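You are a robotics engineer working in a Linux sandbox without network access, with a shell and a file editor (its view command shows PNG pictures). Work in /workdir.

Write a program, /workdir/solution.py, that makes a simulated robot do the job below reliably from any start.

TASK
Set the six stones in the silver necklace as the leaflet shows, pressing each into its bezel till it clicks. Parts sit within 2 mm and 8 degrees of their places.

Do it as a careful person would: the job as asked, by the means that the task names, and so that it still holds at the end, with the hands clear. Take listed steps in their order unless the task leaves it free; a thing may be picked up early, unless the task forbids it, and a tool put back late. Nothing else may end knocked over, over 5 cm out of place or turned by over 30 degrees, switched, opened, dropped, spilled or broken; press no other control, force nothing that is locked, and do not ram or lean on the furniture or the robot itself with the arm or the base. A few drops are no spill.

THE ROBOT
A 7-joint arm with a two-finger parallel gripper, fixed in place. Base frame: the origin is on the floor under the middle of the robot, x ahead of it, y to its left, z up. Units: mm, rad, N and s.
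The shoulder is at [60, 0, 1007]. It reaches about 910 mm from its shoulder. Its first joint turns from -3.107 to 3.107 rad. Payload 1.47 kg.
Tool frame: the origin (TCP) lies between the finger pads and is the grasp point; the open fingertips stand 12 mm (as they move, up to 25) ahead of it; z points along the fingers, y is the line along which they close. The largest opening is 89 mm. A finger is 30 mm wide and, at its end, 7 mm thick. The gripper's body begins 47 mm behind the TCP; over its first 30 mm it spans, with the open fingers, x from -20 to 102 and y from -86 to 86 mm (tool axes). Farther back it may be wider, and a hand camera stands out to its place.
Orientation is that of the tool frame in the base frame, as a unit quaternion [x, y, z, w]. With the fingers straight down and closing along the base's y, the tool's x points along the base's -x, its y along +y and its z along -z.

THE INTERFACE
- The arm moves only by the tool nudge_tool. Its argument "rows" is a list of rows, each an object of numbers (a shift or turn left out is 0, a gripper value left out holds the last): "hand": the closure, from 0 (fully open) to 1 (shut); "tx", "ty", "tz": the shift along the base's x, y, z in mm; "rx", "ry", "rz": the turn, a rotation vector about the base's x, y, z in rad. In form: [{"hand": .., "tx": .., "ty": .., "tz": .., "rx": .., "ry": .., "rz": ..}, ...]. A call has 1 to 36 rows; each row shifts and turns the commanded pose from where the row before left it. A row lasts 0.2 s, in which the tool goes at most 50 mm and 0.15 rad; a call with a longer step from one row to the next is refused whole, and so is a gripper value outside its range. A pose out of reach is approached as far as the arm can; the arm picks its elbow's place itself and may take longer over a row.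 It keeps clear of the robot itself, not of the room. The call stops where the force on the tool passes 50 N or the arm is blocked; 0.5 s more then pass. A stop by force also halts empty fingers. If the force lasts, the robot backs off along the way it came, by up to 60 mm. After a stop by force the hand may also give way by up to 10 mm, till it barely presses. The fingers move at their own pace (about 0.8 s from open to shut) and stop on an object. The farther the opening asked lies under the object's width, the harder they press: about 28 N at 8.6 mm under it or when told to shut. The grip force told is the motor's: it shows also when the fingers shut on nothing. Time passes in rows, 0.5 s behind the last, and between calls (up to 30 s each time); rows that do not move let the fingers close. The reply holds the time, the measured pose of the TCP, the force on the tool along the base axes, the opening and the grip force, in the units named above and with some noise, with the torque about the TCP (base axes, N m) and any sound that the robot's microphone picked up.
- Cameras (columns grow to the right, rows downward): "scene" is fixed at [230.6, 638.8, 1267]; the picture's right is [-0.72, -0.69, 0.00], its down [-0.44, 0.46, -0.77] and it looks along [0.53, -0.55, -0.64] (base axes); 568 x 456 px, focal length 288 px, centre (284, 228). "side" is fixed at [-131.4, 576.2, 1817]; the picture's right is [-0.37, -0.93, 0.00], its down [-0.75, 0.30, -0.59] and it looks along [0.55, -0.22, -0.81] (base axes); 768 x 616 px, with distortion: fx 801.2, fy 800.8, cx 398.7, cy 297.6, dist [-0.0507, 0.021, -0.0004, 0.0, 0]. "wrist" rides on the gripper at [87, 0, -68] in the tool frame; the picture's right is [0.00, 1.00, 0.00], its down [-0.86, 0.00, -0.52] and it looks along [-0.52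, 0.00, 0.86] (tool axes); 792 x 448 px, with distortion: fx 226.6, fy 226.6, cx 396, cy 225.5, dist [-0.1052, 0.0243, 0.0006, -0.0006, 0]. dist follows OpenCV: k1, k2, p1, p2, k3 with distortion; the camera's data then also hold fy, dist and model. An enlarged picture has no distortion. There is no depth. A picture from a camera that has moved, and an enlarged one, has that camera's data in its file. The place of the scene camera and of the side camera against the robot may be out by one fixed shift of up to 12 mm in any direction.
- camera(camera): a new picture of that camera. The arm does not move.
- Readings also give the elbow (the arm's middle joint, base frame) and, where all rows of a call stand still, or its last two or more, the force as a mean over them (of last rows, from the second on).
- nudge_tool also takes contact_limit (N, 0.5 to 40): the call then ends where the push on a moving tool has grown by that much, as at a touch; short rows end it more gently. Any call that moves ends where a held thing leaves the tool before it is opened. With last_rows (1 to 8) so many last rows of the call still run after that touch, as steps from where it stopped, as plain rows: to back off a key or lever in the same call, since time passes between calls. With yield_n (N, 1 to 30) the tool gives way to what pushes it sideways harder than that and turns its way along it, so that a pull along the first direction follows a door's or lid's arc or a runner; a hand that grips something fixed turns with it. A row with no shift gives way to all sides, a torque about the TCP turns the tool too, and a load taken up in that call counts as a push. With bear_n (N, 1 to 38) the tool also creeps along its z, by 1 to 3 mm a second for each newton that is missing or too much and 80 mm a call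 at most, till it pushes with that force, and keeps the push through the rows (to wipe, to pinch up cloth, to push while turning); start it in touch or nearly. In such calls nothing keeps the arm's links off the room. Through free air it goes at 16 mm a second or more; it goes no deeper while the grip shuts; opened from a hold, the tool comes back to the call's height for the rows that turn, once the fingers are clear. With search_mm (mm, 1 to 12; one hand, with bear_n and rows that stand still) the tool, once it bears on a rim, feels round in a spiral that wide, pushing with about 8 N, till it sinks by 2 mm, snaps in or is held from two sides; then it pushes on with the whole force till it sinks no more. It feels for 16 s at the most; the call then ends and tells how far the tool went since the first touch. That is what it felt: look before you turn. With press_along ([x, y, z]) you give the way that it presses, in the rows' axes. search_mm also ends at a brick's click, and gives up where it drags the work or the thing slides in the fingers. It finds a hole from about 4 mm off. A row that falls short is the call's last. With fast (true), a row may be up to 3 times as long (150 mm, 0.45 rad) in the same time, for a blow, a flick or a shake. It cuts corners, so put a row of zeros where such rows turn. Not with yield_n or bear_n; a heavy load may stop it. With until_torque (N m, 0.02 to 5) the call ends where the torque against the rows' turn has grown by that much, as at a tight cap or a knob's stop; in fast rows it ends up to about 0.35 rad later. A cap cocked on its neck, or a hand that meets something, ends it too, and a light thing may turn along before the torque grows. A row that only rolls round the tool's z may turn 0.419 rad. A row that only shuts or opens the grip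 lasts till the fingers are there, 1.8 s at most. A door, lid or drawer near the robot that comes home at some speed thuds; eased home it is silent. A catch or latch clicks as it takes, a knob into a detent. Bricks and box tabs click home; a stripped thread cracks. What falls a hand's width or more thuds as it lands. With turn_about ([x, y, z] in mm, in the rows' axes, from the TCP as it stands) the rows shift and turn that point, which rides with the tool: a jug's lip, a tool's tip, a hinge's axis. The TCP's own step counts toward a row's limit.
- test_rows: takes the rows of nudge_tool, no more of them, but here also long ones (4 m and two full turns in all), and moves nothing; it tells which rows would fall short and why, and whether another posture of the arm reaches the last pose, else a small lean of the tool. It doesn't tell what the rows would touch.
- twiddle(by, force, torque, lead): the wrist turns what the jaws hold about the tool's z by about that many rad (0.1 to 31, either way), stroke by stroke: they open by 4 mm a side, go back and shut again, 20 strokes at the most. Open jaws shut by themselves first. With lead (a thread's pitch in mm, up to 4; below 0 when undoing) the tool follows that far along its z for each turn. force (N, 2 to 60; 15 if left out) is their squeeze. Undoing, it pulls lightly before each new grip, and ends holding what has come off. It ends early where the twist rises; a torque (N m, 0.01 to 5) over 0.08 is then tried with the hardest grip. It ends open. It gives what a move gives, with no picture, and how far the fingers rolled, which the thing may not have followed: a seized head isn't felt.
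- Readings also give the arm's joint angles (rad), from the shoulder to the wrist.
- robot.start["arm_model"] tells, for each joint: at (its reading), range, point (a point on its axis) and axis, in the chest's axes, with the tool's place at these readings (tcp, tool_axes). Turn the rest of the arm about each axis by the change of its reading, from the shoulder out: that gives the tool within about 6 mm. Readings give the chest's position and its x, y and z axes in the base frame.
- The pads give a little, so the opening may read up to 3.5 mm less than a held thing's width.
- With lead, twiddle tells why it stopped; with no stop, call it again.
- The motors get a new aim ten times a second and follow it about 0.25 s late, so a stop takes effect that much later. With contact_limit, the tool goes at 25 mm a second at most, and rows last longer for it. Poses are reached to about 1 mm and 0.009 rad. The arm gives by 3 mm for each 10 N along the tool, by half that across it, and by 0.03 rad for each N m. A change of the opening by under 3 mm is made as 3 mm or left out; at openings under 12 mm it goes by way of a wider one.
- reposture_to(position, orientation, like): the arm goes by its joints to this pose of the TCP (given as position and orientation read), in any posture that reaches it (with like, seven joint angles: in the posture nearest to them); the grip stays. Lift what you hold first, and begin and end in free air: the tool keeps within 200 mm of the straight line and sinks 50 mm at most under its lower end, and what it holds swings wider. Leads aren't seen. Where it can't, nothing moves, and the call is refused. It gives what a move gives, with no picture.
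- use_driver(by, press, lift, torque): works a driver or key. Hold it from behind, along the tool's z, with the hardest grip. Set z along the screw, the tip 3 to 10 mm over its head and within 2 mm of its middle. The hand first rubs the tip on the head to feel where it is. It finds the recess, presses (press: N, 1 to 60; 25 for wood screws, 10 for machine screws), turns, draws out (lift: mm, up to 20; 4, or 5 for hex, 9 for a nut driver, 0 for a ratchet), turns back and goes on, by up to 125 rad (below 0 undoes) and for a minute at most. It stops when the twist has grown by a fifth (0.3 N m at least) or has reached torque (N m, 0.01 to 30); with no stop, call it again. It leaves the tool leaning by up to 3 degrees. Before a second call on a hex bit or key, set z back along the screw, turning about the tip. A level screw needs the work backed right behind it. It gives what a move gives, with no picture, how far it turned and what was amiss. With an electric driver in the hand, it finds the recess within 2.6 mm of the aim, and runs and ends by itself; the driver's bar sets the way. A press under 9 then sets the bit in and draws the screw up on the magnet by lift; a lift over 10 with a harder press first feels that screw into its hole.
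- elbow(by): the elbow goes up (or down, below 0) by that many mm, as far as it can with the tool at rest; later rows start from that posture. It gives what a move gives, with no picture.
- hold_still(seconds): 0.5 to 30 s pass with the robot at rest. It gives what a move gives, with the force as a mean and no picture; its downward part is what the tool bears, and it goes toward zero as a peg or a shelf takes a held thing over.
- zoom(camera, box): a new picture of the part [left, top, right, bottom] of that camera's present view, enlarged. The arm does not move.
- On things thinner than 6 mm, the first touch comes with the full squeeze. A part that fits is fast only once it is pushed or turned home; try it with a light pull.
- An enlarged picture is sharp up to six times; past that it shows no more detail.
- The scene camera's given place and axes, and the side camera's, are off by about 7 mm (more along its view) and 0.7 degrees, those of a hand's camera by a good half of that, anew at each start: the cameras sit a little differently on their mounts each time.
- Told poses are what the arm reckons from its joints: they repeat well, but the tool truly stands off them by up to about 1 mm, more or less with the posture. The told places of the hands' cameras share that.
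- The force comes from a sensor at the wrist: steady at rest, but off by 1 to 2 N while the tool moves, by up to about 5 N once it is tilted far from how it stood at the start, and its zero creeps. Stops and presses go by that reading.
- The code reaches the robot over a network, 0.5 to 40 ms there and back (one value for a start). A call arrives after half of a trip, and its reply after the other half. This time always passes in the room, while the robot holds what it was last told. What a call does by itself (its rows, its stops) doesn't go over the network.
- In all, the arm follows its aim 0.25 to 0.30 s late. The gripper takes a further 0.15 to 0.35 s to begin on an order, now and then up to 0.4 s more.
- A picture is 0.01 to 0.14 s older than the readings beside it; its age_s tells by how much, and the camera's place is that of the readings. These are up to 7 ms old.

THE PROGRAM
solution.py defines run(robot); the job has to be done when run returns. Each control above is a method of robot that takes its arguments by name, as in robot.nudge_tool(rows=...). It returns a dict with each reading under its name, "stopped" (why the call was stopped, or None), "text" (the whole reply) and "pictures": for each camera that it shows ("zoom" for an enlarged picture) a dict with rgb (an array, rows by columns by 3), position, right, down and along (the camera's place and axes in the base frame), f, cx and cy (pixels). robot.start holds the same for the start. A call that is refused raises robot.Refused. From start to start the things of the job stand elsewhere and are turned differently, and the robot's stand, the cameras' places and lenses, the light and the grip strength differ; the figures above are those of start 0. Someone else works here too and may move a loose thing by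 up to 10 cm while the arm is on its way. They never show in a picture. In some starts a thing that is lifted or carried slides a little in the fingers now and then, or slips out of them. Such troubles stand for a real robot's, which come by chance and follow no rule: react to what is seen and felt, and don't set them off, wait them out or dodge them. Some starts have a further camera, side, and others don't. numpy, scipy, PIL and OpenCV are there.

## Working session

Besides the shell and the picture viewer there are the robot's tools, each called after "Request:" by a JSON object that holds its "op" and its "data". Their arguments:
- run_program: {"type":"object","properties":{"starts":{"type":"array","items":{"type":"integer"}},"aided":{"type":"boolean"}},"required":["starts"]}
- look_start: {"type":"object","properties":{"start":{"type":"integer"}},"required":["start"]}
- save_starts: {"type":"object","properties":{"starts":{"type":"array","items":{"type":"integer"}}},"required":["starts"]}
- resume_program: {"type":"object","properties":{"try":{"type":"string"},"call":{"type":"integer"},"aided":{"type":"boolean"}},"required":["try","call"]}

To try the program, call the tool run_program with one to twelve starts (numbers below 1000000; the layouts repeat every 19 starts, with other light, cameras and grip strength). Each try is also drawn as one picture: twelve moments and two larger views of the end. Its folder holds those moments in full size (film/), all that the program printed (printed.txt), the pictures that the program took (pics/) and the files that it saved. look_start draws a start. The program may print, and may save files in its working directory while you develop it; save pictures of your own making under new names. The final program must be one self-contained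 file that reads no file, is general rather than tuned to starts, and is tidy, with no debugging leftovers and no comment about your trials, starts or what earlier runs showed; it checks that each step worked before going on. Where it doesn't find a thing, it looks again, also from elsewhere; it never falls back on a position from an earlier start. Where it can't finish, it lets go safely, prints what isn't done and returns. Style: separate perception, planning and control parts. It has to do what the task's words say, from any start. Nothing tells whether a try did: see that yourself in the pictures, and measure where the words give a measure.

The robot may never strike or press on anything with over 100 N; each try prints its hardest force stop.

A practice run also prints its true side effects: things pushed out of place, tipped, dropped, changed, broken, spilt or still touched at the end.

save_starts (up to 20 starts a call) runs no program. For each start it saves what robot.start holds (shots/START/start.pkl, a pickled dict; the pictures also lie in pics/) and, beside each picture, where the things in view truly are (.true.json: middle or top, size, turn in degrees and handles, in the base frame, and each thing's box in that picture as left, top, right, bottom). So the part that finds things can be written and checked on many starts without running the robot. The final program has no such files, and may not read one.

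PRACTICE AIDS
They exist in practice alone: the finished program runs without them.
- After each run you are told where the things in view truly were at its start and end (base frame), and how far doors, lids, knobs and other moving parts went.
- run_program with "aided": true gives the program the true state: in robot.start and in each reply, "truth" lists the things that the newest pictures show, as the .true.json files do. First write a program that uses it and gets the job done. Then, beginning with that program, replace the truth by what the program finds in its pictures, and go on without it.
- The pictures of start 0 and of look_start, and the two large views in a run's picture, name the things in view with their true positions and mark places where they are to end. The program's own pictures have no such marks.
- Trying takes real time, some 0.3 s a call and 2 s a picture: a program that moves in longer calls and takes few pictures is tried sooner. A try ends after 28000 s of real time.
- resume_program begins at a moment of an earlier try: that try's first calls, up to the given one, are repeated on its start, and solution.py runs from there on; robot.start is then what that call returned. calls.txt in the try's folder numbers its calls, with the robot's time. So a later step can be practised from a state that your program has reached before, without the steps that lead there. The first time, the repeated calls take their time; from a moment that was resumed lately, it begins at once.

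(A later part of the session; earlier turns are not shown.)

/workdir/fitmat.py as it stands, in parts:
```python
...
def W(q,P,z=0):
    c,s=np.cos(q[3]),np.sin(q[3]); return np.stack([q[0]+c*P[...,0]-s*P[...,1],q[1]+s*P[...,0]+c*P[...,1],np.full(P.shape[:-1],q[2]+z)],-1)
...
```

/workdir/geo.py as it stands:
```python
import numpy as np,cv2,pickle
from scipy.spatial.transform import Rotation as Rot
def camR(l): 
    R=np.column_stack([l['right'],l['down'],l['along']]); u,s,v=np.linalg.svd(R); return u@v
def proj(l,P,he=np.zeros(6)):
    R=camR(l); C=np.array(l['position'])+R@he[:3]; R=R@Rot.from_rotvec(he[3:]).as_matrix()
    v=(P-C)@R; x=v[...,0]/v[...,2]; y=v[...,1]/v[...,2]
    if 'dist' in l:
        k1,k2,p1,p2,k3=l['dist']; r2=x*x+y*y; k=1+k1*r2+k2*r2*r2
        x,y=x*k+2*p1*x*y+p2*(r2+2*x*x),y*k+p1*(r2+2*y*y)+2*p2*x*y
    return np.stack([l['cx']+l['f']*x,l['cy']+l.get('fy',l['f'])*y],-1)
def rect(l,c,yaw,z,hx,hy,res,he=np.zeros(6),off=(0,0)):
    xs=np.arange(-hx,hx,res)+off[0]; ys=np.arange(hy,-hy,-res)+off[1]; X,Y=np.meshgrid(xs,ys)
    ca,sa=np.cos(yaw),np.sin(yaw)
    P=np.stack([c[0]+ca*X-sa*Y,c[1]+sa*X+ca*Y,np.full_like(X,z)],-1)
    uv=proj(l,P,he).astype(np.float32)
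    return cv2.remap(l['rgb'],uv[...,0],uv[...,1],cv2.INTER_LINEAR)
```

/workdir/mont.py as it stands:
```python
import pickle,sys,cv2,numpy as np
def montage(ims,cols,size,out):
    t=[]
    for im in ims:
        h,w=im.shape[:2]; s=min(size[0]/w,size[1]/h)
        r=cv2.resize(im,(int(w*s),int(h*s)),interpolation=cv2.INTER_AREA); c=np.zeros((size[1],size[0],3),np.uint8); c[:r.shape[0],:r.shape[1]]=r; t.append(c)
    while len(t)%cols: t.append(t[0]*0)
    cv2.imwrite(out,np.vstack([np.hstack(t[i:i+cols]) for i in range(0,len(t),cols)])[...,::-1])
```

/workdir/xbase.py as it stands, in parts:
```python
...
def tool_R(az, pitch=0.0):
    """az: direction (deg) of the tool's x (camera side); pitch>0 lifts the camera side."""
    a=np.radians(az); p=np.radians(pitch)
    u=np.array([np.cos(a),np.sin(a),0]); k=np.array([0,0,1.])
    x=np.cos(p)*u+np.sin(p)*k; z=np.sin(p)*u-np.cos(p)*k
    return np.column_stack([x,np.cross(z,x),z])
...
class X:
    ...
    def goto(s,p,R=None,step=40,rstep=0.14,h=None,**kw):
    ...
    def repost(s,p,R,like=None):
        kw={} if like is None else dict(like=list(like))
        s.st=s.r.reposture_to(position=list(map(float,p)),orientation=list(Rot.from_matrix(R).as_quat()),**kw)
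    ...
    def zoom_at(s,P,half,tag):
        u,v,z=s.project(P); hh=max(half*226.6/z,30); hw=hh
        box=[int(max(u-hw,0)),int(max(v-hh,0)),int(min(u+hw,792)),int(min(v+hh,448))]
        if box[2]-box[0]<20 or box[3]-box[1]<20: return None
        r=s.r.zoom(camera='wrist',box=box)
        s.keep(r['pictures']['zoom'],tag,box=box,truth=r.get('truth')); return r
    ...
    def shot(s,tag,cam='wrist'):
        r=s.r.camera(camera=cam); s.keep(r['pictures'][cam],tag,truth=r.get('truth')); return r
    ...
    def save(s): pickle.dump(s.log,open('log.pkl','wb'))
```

View /workdir/v/m.png

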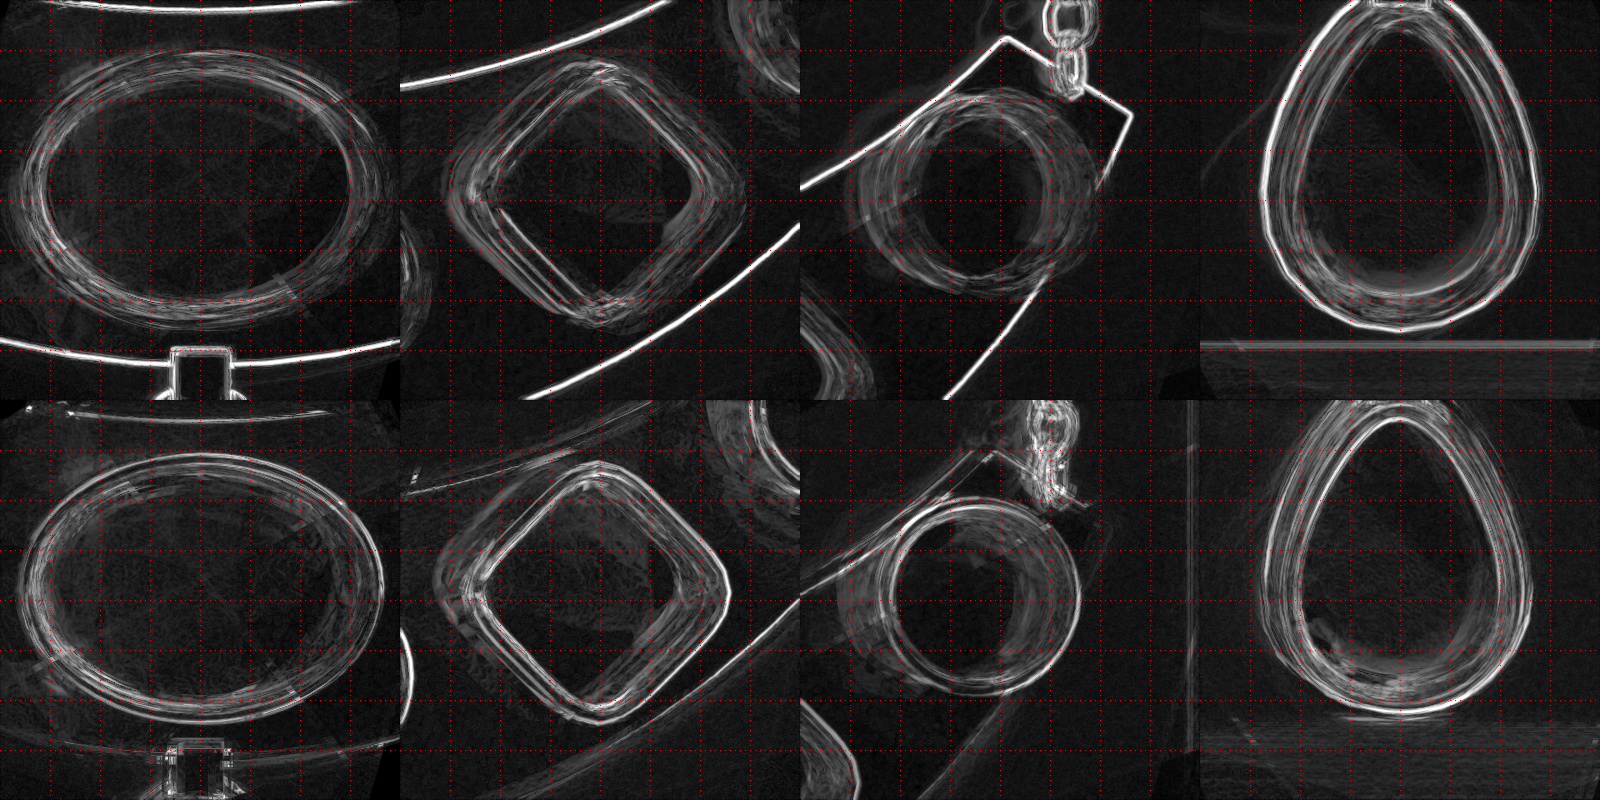

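```bash
cd /workdir; cat > e4.py <<'E'
def U(a): return np.array([np.cos(np.radians(a)),np.sin(np.radians(a)),0])
def run(robot):
    x=X(robot)
    def look(C,az,pitch=0):
        R=tool_R(az,pitch); p=C-R@[87,0,-68]
        cur=np.degrees(np.arctan2(x.R[1,0],x.R[0,0])); cur=rad+(cur-rad+180)%360-180
        if abs(az-cur)>150: x.goto((x.p+p)/2,tool_R((az+cur)/2))
        x.goto(p,R); x.st=robot.nudge_tool(rows=[{}])
    T=robot.start['truth']; B=np.array([t['centre'] for t in T if t['name']=='setting block'][0]); S=[t for t in T if t['name'].endswith('stone')]
    M=np.mean([t['centre'] for t in S],0); c=(B+M)/2; rad=np.degrees(np.arctan2(c[1],c[0]))
    x.repost(U(rad)*380+[0,0,1020],tool_R(rad),like=[np.radians(rad),0,0,1.5,0,1.5,0]); x.shot('first')
    for az,pitch in ((0,0),(-120,0),(-60,-15),(60,15),(120,0)):
        look(B+U(rad+az)*(20 if az==0 else 50)+[0,0,200],rad+az,pitch); x.zoom_at(B+[0,0,8],115,'block')
    for d,az in (((0,0),140),((-120,100),140),((-120,-100),140),((0,-150),140),((0,150),140),((60,0),60)):
        look(M+U(rad)*d[0]+U(rad+90)*d[1]+[0,0,230],rad+az); x.shot('wide')
    for i,t in enumerate(S):
        P=np.array(t['centre'])
        for va,r in ((0,0),(80,170),(170,170),(235,170)):
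            look(P*[1,1,0]+U(rad+va)*r+[0,0,925],rad+140); x.zoom_at(P,28,f'stone{i}')
            x.log[-1]['stone']=t
    x.save(); print(' '*2500)
E
cat xbase.py e4.py > solution.py
```

```text
(no output)
```

Request:
{"op": "run_program", "data": {"starts": [1,4,6,7,12,17], "aided": true}}

```text
start 1: the program ran to its end; ended at 104 s after 107 calls; force stops 0; side effects: none; picture: runs/008_start1/film.png
truly, at the start (base frame, mm): setting block middle [505.0, 352.0, 744.0], turned -44.0 degrees; blue oval stone middle [745.0, 196.0, 743.0], turned 95.0 degrees; red teardrop stone middle [751.0, 282.0, 736.0], turned -146.0 degrees; green square stone middle [661.0, 318.0, 736.0], turned 137.0 degrees; yellow round stone middle [620.0, 276.0, 736.0], turned 73.0 degrees; green square stone middle [566.0, 159.0, 736.0], turned 1.0 degrees; yellow round stone middle [681.0, 124.0, 736.0], turned -39.0 degrees; yellow duster middle [253.0, 411.0, 742.0], its own corners [[292.0, 515.0, 739.0], [320.0, 448.0, 737.0], [243.0, 303.0, 731.0], [136.0, 390.0, 731.0]], 40% lying open
truly, at the end (base frame, mm): setting block middle [505.0, 352.0, 744.0], turned -44.0 degrees; blue oval stone middle [745.0, 196.0, 743.0], turned 95.0 degrees; red teardrop stone middle [751.0, 282.0, 736.0], turned -146.0 degrees; green square stone middle [661.0, 318.0, 736.0], turned 137.0 degrees; yellow round stone middle [620.0, 276.0, 736.0], turned 73.0 degrees; green square stone middle [566.0, 159.0, 736.0], turned 1.0 degrees; yellow round stone middle [681.0, 124.0, 736.0], turned -39.0 degrees; care kit tray middle [825.0, 8.0, 744.0], turned -45.0 degrees; polish bottle middle [680.0, 56.0, 769.0], turned -45.0 degrees; rouge stick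 middle [729.0, 105.0, 762.0], turned -45.0 degrees; dusting brush middle [779.0, 155.0, 773.0], turned -45.0 degrees; stone pad middle [668.0, 212.0, 735.0], turned -49.0 degrees

start 4: the program ran to its end; ended at 102 s after 107 calls; force stops 0; side effects: none; picture: runs/008_start4/film.png
truly, at the start (base frame, mm): setting block middle [479.0, 16.0, 744.0], turned -108.0 degrees; blue oval stone middle [601.0, -273.0, 741.0], turned -148.0 degrees; red teardrop stone middle [513.0, -278.0, 740.0], turned 114.0 degrees; green square stone middle [511.0, -178.0, 746.0], turned -136.0 degrees; yellow round stone middle [435.0, -166.0, 746.0], turned 53.0 degrees; green square stone middle [527.0, -230.0, 746.0], turned -1.0 degrees; yellow round stone middle [412.0, -246.0, 736.0], turned 171.0 degrees; yellow duster middle [370.0, 212.0, 742.0], its own corners [[471.0, 258.0, 739.0], [443.0, 191.0, 737.0], [286.0, 143.0, 731.0], [272.0, 279.0, 731.0]], 40% lying open; pink flannel middle [609.0, 227.0, 749.0], its own corners [[602.0, 208.0, 731.0], [640.0, 138.0, 731.0], [664.0, 180.0, 749.0], [531.0, 288.0, 731.0]], 23% lying open
truly, at the end (base frame, mm): setting block middle [479.0, 16.0, 744.0], turned -108.0 degrees; blue oval stone middle [601.0, -273.0, 741.0], turned -148.0 degrees; red teardrop stone middle [513.0, -278.0, 740.0], turned 114.0 degrees; green square stone middle [511.0, -178.0, 746.0], turned -136.0 degrees; yellow round stone middle [435.0, -166.0, 746.0], turned 53.0 degrees; green square stone middle [527.0, -230.0, 746.0], turned -1.0 degrees; yellow round stone middle [412.0, -246.0, 736.0], turned 171.0 degrees; polish bottle middle [420.0, -341.0, 769.0], turned -90.0 degrees; care kit tray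 middle [489.0, -478.0, 744.0], turned -90.0 degrees; rouge stick middle [490.0, -341.0, 762.0], turned -90.0 degrees; dusting brush middle [560.0, -341.0, 773.0], turned -90.0 degrees; stone pad middle [510.0, -213.0, 735.0], turned -90.0 degrees

start 6: the program ran to its end; ended at 100 s after 107 calls; force stops 0; side effects: none; picture: runs/008_start6/film.png
truly, at the start (base frame, mm): setting block middle [554.0, 47.0, 744.0], turned 25.0 degrees; blue oval stone middle [603.0, -235.0, 736.0], turned 175.0 degrees; red teardrop stone middle [608.0, -120.0, 736.0], turned 12.0 degrees; green square stone middle [596.0, -172.0, 736.0], turned 52.0 degrees; yellow round stone middle [475.0, -174.0, 746.0], turned -24.0 degrees; green square stone middle [435.0, -270.0, 739.0], turned 165.0 degrees; yellow round stone middle [473.0, -98.0, 736.0], turned -153.0 degrees; polish bottle middle [420.0, -291.0, 769.0], turned -90.0 degrees; rouge stick middle [490.0, -291.0, 762.0], turned -90.0 degrees; stone pad middle [482.0, -171.0, 735.0], turned -89.0 degrees; dusting brush middle [560.0, -291.0, 773.0], turned -90.0 degrees; care kit tray middle [489.0, -428.0, 744.0], turned -90.0 degrees
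truly, at the end (base frame, mm): setting block middle [554.0, 47.0, 744.0], turned 25.0 degrees; blue oval stone middle [603.0, -235.0, 736.0], turned 175.0 degrees; red teardrop stone middle [608.0, -120.0, 736.0], turned 12.0 degrees; green square stone middle [596.0, -172.0, 736.0], turned 52.0 degrees; yellow round stone middle [475.0, -174.0, 746.0], turned -24.0 degrees; green square stone middle [435.0, -270.0, 739.0], turned 165.0 degrees; yellow round stone middle [473.0, -98.0, 736.0], turned -153.0 degrees; polish bottle middle [420.0, -291.0, 769.0], turned -90.0 degrees; rouge stick middle [490.0, -291.0, 762.0], turned -90.0 degrees; dusting brush middle [560.0, -291.0, 773.0], turned -90.0 degrees; stone pad middle [482.0, -171.0, 735.0], turned -89.0 degrees; care kit tray middle [489.0, -428.0, 744.0], turned -90.0 degrees; necklace leaflet middle [815.0, -73.0, 863.0], turned -89.0 degrees

start 7: the program ran to its end; ended at 105 s after 107 calls; force stops 0; side effects: none; picture: runs/008_start7/film.png
truly, at the start (base frame, mm): setting block middle [489.0, 105.0, 744.0], turned -100.0 degrees; blue oval stone middle [505.0, -75.0, 746.0], turned 3.0 degrees; red teardrop stone middle [437.0, -54.0, 741.0], turned -122.0 degrees; green square stone middle [575.0, -138.0, 746.0], turned -136.0 degrees; yellow round stone middle [447.0, -212.0, 738.0], turned 111.0 degrees; green square stone middle [499.0, -206.0, 736.0], turned -61.0 degrees; yellow round stone middle [595.0, -181.0, 736.0], turned 26.0 degrees; stone pad middle [503.0, -125.0, 735.0], turned -94.0 degrees; polish bottle middle [420.0, -241.0, 769.0], turned -90.0 degrees; rouge stick middle [490.0, -241.0, 762.0], turned -90.0 degrees; dusting brush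 middle [560.0, -241.0, 773.0], turned -90.0 degrees; necklace leaflet middle [792.0, 52.0, 863.0], turned -86.0 degrees
truly, at the end (base frame, mm): setting block middle [489.0, 105.0, 744.0], turned -100.0 degrees; blue oval stone middle [505.0, -75.0, 746.0], turned 3.0 degrees; red teardrop stone middle [437.0, -54.0, 741.0], turned -122.0 degrees; green square stone middle [575.0, -138.0, 746.0], turned -136.0 degrees; yellow round stone middle [447.0, -212.0, 738.0], turned 111.0 degrees; green square stone middle [499.0, -206.0, 736.0], turned -61.0 degrees; yellow round stone middle [595.0, -181.0, 736.0], turned 26.0 degrees; care kit tray middle [489.0, -378.0, 744.0], turned -90.0 degrees; dusting brush middle [560.0, -241.0, 773.0], turned -90.0 degrees; rouge stick middle [490.0, -241.0, 762.0], turned -90.0 degrees; polish bottle middle [420.0, -241.0, 769.0], turned -90.0 degrees; stone pad middle [503.0, -125.0, 735.0], turned -94.0 degrees

start 12: the program ran to its end; ended at 105 s after 107 calls; force stops 0; side effects: none; picture: runs/008_start12/film.png
truly, at the start (base frame, mm): setting block middle [359.0, 457.0, 744.0], turned -63.0 degrees; blue oval stone middle [574.0, 280.0, 742.0], turned -124.0 degrees; red teardrop stone middle [444.0, 351.0, 736.0], turned 148.0 degrees; green square stone middle [551.0, 414.0, 736.0], turned 6.0 degrees; yellow round stone middle [409.0, 246.0, 736.0], turned -2.0 degrees; green square stone middle [441.0, 293.0, 746.0], turned -17.0 degrees; yellow round stone middle [501.0, 338.0, 746.0], turned -99.0 degrees; yellow duster middle [111.0, 482.0, 742.0], its own corners [[151.0, 586.0, 739.0], [179.0, 519.0, 737.0], [101.0, 374.0, 731.0], [-5.0, 461.0, 731.0]], 40%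 lying open; stone pad middle [508.0, 299.0, 735.0], turned -42.0 degrees; pink flannel middle [270.0, 662.0, 749.0], its own corners [[279.0, 644.0, 731.0], [355.0, 620.0, 731.0], [342.0, 668.0, 749.0], [173.0, 650.0, 731.0]], 23% lying open; necklace leaflet middle [651.0, 574.0, 863.0], turned -43.0 degrees
truly, at the end (base frame, mm): setting block middle [359.0, 457.0, 744.0], turned -63.0 degrees; blue oval stone middle [574.0, 280.0, 742.0], turned -124.0 degrees; red teardrop stone middle [444.0, 351.0, 736.0], turned 148.0 degrees; green square stone middle [551.0, 414.0, 736.0], turned 6.0 degrees; yellow round stone middle [409.0, 246.0, 736.0], turned -2.0 degrees; green square stone middle [441.0, 293.0, 746.0], turned -17.0 degrees; yellow round stone middle [501.0, 338.0, 746.0], turned -99.0 degrees; rouge stick middle [588.0, 176.0, 762.0], turned -45.0 degrees; dusting brush middle [637.0, 226.0, 773.0], turned -45.0 degrees; polish bottle middle [538.0, 127.0, 769.0], turned -45.0 degrees; care kit tray middle [684.0, 78.0, 744.0], turned -45.0 degrees; stone pad middle [508.0, 299.0, 735.0], turned -42.0 degrees; necklace leaflet middle [651.0, 574.0, 863.0], turned -43.0 degrees

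start 17: the program ran to its end; ended at 113 s after 107 calls; force stops 0; side effects: none; picture: runs/008_start17/film.png
truly, at the start (base frame, mm): setting block middle [357.0, 376.0, 744.0], turned -27.0 degrees; blue oval stone middle [578.0, 179.0, 742.0], turned -56.0 degrees; red teardrop stone middle [455.0, 242.0, 742.0], turned -124.0 degrees; green square stone middle [562.0, 303.0, 746.0], turned -76.0 degrees; yellow round stone middle [531.0, 159.0, 746.0], turned 76.0 degrees; green square stone middle [520.0, 256.0, 746.0], turned -73.0 degrees; yellow round stone middle [631.0, 205.0, 737.0], turned -129.0 degrees; yellow duster middle [147.0, 447.0, 742.0], its own corners [[186.0, 551.0, 739.0], [214.0, 484.0, 737.0], [137.0, 338.0, 731.0], [30.0, 425.0, 731.0]], 40% lying open; pink flannel middle [305.0, 626.0, 749.0], its own corners [[314.0, 608.0, 731.0], [391.0, 585.0, 731.0], [378.0, 632.0, 749.0], [208.0, 614.0, 731.0]], 23% lying open; stone pad middle [543.0, 232.0, 735.0], turned -50.0 degrees
truly, at the end (base frame, mm): setting block middle [357.0, 376.0, 744.0], turned -27.0 degrees; blue oval stone middle [578.0, 179.0, 742.0], turned -56.0 degrees; red teardrop stone middle [455.0, 242.0, 742.0], turned -124.0 degrees; green square stone middle [562.0, 303.0, 746.0], turned -76.0 degrees; yellow round stone middle [531.0, 159.0, 746.0], turned 76.0 degrees; green square stone middle [520.0, 256.0, 746.0], turned -73.0 degrees; yellow round stone middle [631.0, 205.0, 737.0], turned -129.0 degrees; care kit tray middle [719.0, 43.0, 744.0], turned -45.0 degrees; rouge stick middle [623.0, 141.0, 762.0], turned -45.0 degrees; polish bottle middle [573.0, 91.0, 769.0], turned -45.0 degrees; dusting brush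 middle [672.0, 190.0, 773.0], turned -45.0 degrees; stone pad middle [543.0, 232.0, 735.0], turned -50.0 degrees
```

```bash
cd /workdir; ls runs
```

```text
002_start1
003_start0
004_start15
005_start15
006_start15
007_start14
008_start1
008_start12
008_start17
008_start4
008_start6
008_start7
```

```bash
cd /workdir; python3 -c "
from mont import *
S=[]
for s in (1,4,6,7,12,17):
    L=pickle.load(open(f'runs/008_start{s}/log.pkl','rb'))
    A=[l for l in L if l['tag'].startswith('stone')]
    G=[A[i:i+4] for i in range(0,24,4)]
    G=[g for g in G if g[0]['stone']['tilt']>0][:3]
    for g in G:
        for l in g:
            im=l['rgb'][:,172:620].copy(); cv2.putText(im,f\"{s} t{l['stone']['tilt']}\",(5,40),0,1.4,(255,255,0),3); S.append(im)
montage(S,12,(150,150),'v/m.png')
"
```

```text
(no output)
```

View /workdir/v/m.png

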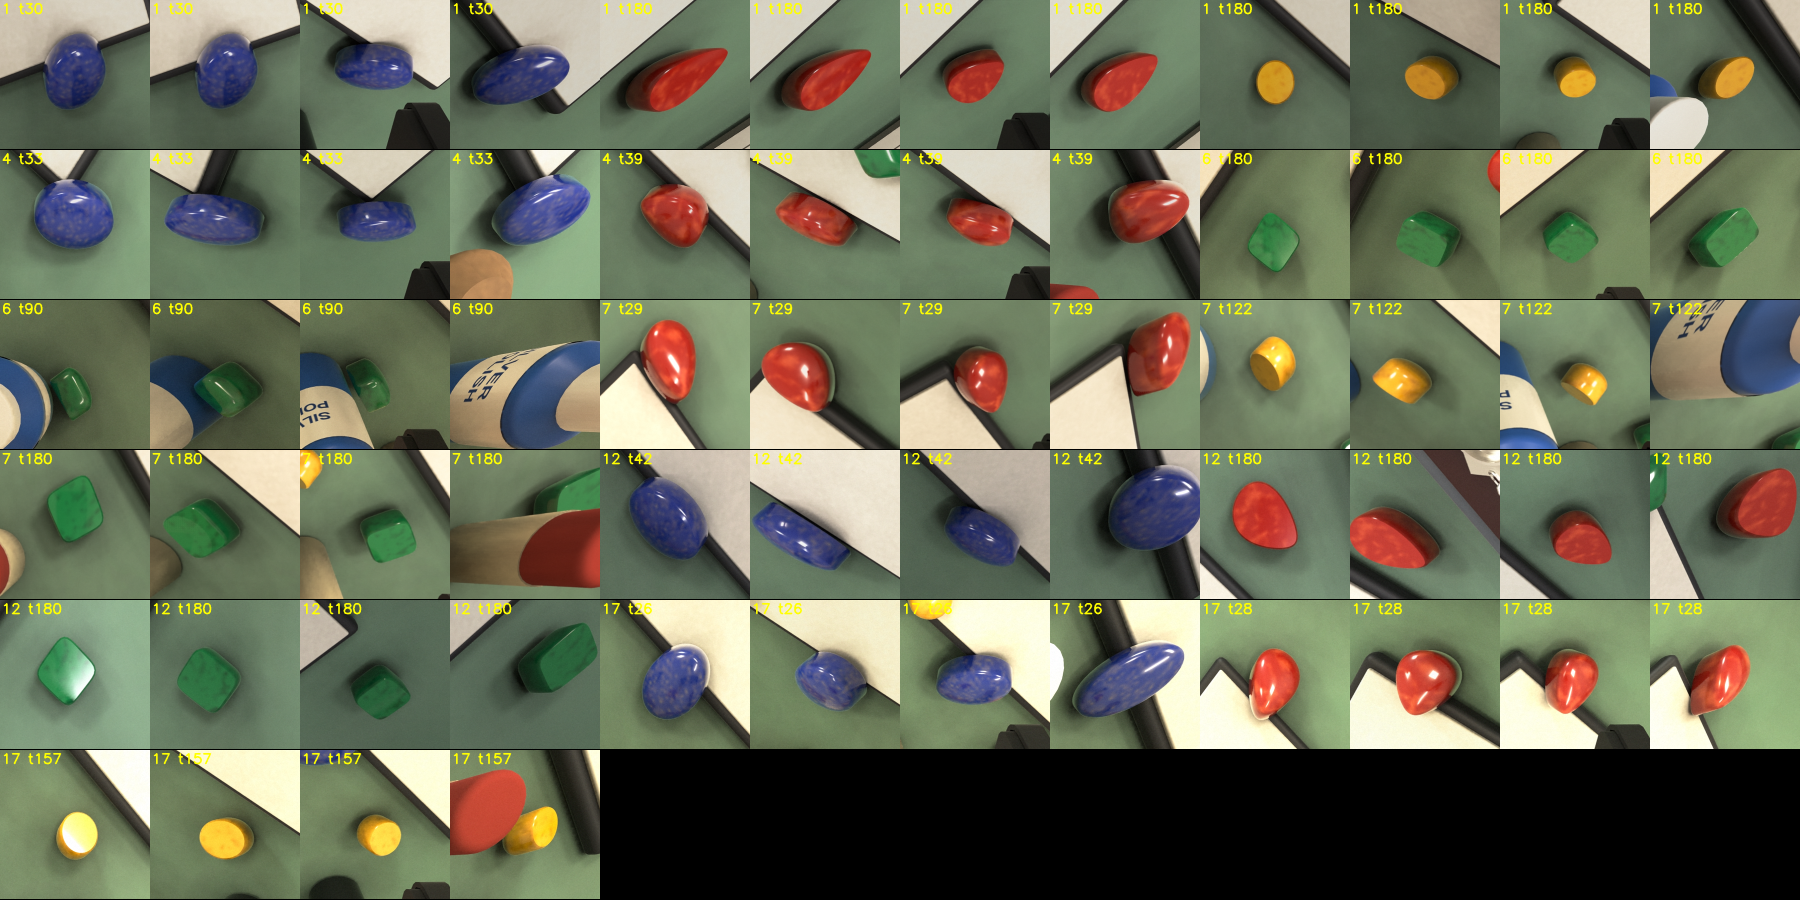

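```bash
cd /workdir; cat > fitplate.py <<'E'
from fitmat import *
p=np.load('p15.npy'); he=p[4:10]
VV=[l for l in L if l['tag'] in('block','oval','sq1','sq2','r1','r2','tear')]
def edges(P,N,z,rng,sign=-1):
    t=np.linspace(-rng,rng,121); out=[]
    for l in VV:
        g=cv2.GaussianBlur(l['rgb'][...,1].astype(np.float32),(0,0),0.7)
        uv=proj(l,W(p,P[:,None]+N[:,None]*t[:,None],z),he); pr=map_coordinates(g,[uv[...,1],uv[...,0]],order=1,cval=np.nan)
        d=sign*gaussian_filter1d(pr,0.12/(t[1]-t[0]),axis=1,order=1)/(t[1]-t[0]); ok=np.isfinite(d).all(1); d=np.nan_to_num(d)
        out.append(np.where(ok&(d.max(1)>40),t[d.argmax(1)],np.nan))
    return np.array(out)
cy=68.7
ph=np.radians(np.arange(-56,57,4.)); D=np.stack([np.sin(ph),-np.cos(ph)],1)
w=17.5-9.3*(np.abs(ph)/np.radians(57))**2
for name,s in (('outer',1),('inner',-1)):
    r=84.5+s*w; e=edges([0,cy]+D*r[:,None],s*D,2,3.5); m=np.nanmedian(e,0); rr_=r+s*m
    print(name); print(np.round(rr_,2)); print(np.round(np.nanmedian(abs(e-m),0),2))
    ok=np.isfinite(rr_)&(abs(ph)>0.05)
    f=least_squares(lambda c:(c[0]+c[1]*ph**2+c[2]*ph**4+c[3]*ph-rr_)[ok],[84,0,0,0],loss='soft_l1',f_scale=0.1); print(f.x.round(3),f.fun.round(2))
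a=np.radians(np.arange(-150,151,15.)); D=np.stack([np.sin(a),-np.cos(a)],1); r0=1/np.sqrt((D[:,0]/13.3)**2+(D[:,1]/16.7)**2)
e=edges([0,-53.3]+D*r0[:,None],D,2,3); m=np.nanmedian(e,0); print((r0+m).round(2)); print(np.round(np.nanmedian(abs(e-m),0),2))
for s in (1,-1):
    ph=s*np.radians(57.5); rr_=np.linspace(80,89,5); D=np.array([np.sin(ph),-np.cos(ph)]); T=s*np.array([np.cos(ph),np.sin(ph)])
    e=edges([0,cy]+rr_[:,None]*D,np.tile(T,(5,1)),2,3); print('end',np.degrees(np.nanmedian(e,0)/rr_).round(2)+57.5)
E
python3 fitplate.py 2>&1 | grep -v Warn
```

```text
outer
[ 91.97  93.21  94.47  95.41  96.55  97.53  98.37  99.23 100.06 100.68
 101.27 101.76 101.99 102.13 100.37 102.16 101.99 101.65 101.24 100.68
 100.    99.23  98.37  97.42  96.37  95.35  94.73  93.62  91.83]
[0.12 0.12 0.76 0.17 0.12 0.17 0.18 0.17 0.12 0.12 0.18 0.17 0.12 0.12
 0.15 0.06 0.06 0.06 0.09 0.06 0.03 0.06 0.06 0.06 0.09 0.12 1.05 0.64
 0.09]
[ 1.02226e+02 -1.29400e+01  2.34000e+00 -4.50000e-02] [ 0.07 -0.01 -0.14  0.03 -0.04 -0.02  0.07  0.06 -0.01  0.02 -0.02 -0.09
 -0.01  0.04  0.   -0.02  0.01 -0.02 -0.01  0.01  0.02  0.02  0.04  0.07
  0.02 -0.47 -0.5   0.13]
inner
[76.21 75.12 74.06 73.07 72.05 71.06 70.28 69.45 68.71 68.09 67.62 67.18
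 66.95 66.75 66.71 66.72 66.89 67.18 67.56 68.09 68.71 69.42 70.22 71.12
 72.05 73.01 74.12 75.15 76.21]
[0.06 0.09 0.99 0.12 0.12 0.09 0.12 0.09 0.06 0.09 0.12 0.06 0.12 0.12
 0.06 0.06 0.06 0.   0.06 0.06 0.06 0.06 0.06 0.06 0.06 0.06 0.35 0.06
 0.12]
[ 6.6664e+01  1.2119e+01 -2.2220e+00 -1.0000e-03] [ 0.    0.02  0.01 -0.03 -0.    0.04 -0.05 -0.02  0.01  0.02 -0.02  0.01
 -0.05 -0.03 -0.    0.01  0.01  0.04  0.02  0.01  0.01  0.   -0.02 -0.
  0.03 -0.05 -0.01  0.  ]
[15.26 13.86 13.25 13.07 13.52 14.22 15.13 15.84 16.41 16.66 16.72 16.64
 16.39 15.96 15.05 14.22 13.4  13.12 13.2  13.86 15.31]
[0.15 0.15 0.1  0.1  0.08 0.1  0.1  0.15 0.1  0.12 0.12 0.17 0.15 0.2
 0.2  0.25 0.2  0.2  0.2  0.2  0.12]
end [57.39 57.48 57.26 57.43 57.45]
end [57.36 57.36 57.38 57.4  57.4 ]
```

```bash
cd /workdir; cat > col.py <<'E'
from geo import *
import json,glob
def ch(px): f=px.astype(float)+4; return np.stack([np.log(f[...,0]/f[...,1]),np.log(f[...,2]/f[...,1])],-1)
for s,d in [(s,f'runs/008_start{s}') for s in (1,4,6,7,12,17)]:
    L=pickle.load(open(d+'/log.pkl','rb')); o=''
    for l in [l for l in L if l['tag']=='wide'][:1]:
        c=ch(l['rgb']).reshape(-1,2); g=(c[:,0]<-0.08)&(c[:,1]<-0.05); o+=f"table {np.percentile(c[g],[5,50,95],axis=0).T.round(2).tolist()}"
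    l=[l for l in L if l['tag']=='block'][0]; c=ch(l['rgb'][150:300,300:500]).reshape(-1,2); o+=f" mat {np.median(c[c[:,0]>0.3],0).round(2)}"
    print(s,o); o='   '
    for n in ('blue','red','green','yellow'):
        px=[]
        for l in L:
            if 'stone' in l and l['stone']['name'].startswith(n):
                u,v=proj(l,np.array(l['stone']['centre'])).astype(int); px.append(np.median(ch(l['rgb'][v-20:v+20,u-20:u+20]).reshape(-1,2),0))
        o+=f'{n} {np.median(px,0).round(2)} '
    print(o)
from mont import *
S=[]
for s in (1,4,6,17):
    L=pickle.load(open(f'runs/008_start{s}/log.pkl','rb')); S+=[l['rgb'] for l in L if l['tag']=='wide'][0:5:2]
montage(S,3,(528,299),'v/m.png')
E
python3 col.py
```

```text
1 table [[-0.2, -0.17, -0.13], [-0.26, -0.21, -0.18]] mat [ 0.33 -0.09]
   blue [-0.1   0.64] red [ 1.17 -0.23] green [-0.69 -0.47] yellow [ 0.29 -1.29] 
4 table [[-0.2, -0.17, -0.14], [-0.26, -0.23, -0.21]] mat [ 0.31 -0.1 ]
   blue [-0.06  0.52] red [ 0.98 -0.24] green [-0.71 -0.51] yellow [ 0.31 -1.22] 
6 table [[-0.15, -0.11, -0.08], [-0.39, -0.33, -0.29]] mat [ 0.34 -0.19]
   blue [0.01 0.45] red [ 1.05 -0.35] green [-0.73 -0.61] yellow [ 0.31 -1.25] 
7 table [[-0.17, -0.14, -0.11], [-0.28, -0.26, -0.24]] mat [ 0.34 -0.13]
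   blue [-0.07  0.57] red [ 0.96 -0.25] green [-0.71 -0.56] yellow [ 0.29 -1.04] 
12 table [[-0.21, -0.18, -0.14], [-0.22, -0.19, -0.16]] mat [ 0.31 -0.05]
   blue [-0.07  0.57] red [ 0.75 -0.24] green [-0.7  -0.46] yellow [ 0.21 -0.78] 
17 table [[-0.19, -0.15, -0.12], [-0.35, -0.31, -0.27]] mat [ 0.32 -0.17]
   blue [-0.08  0.49] red [ 0.96 -0.25] green [-0.71 -0.57] yellow [ 0.21 -1.13] 
```

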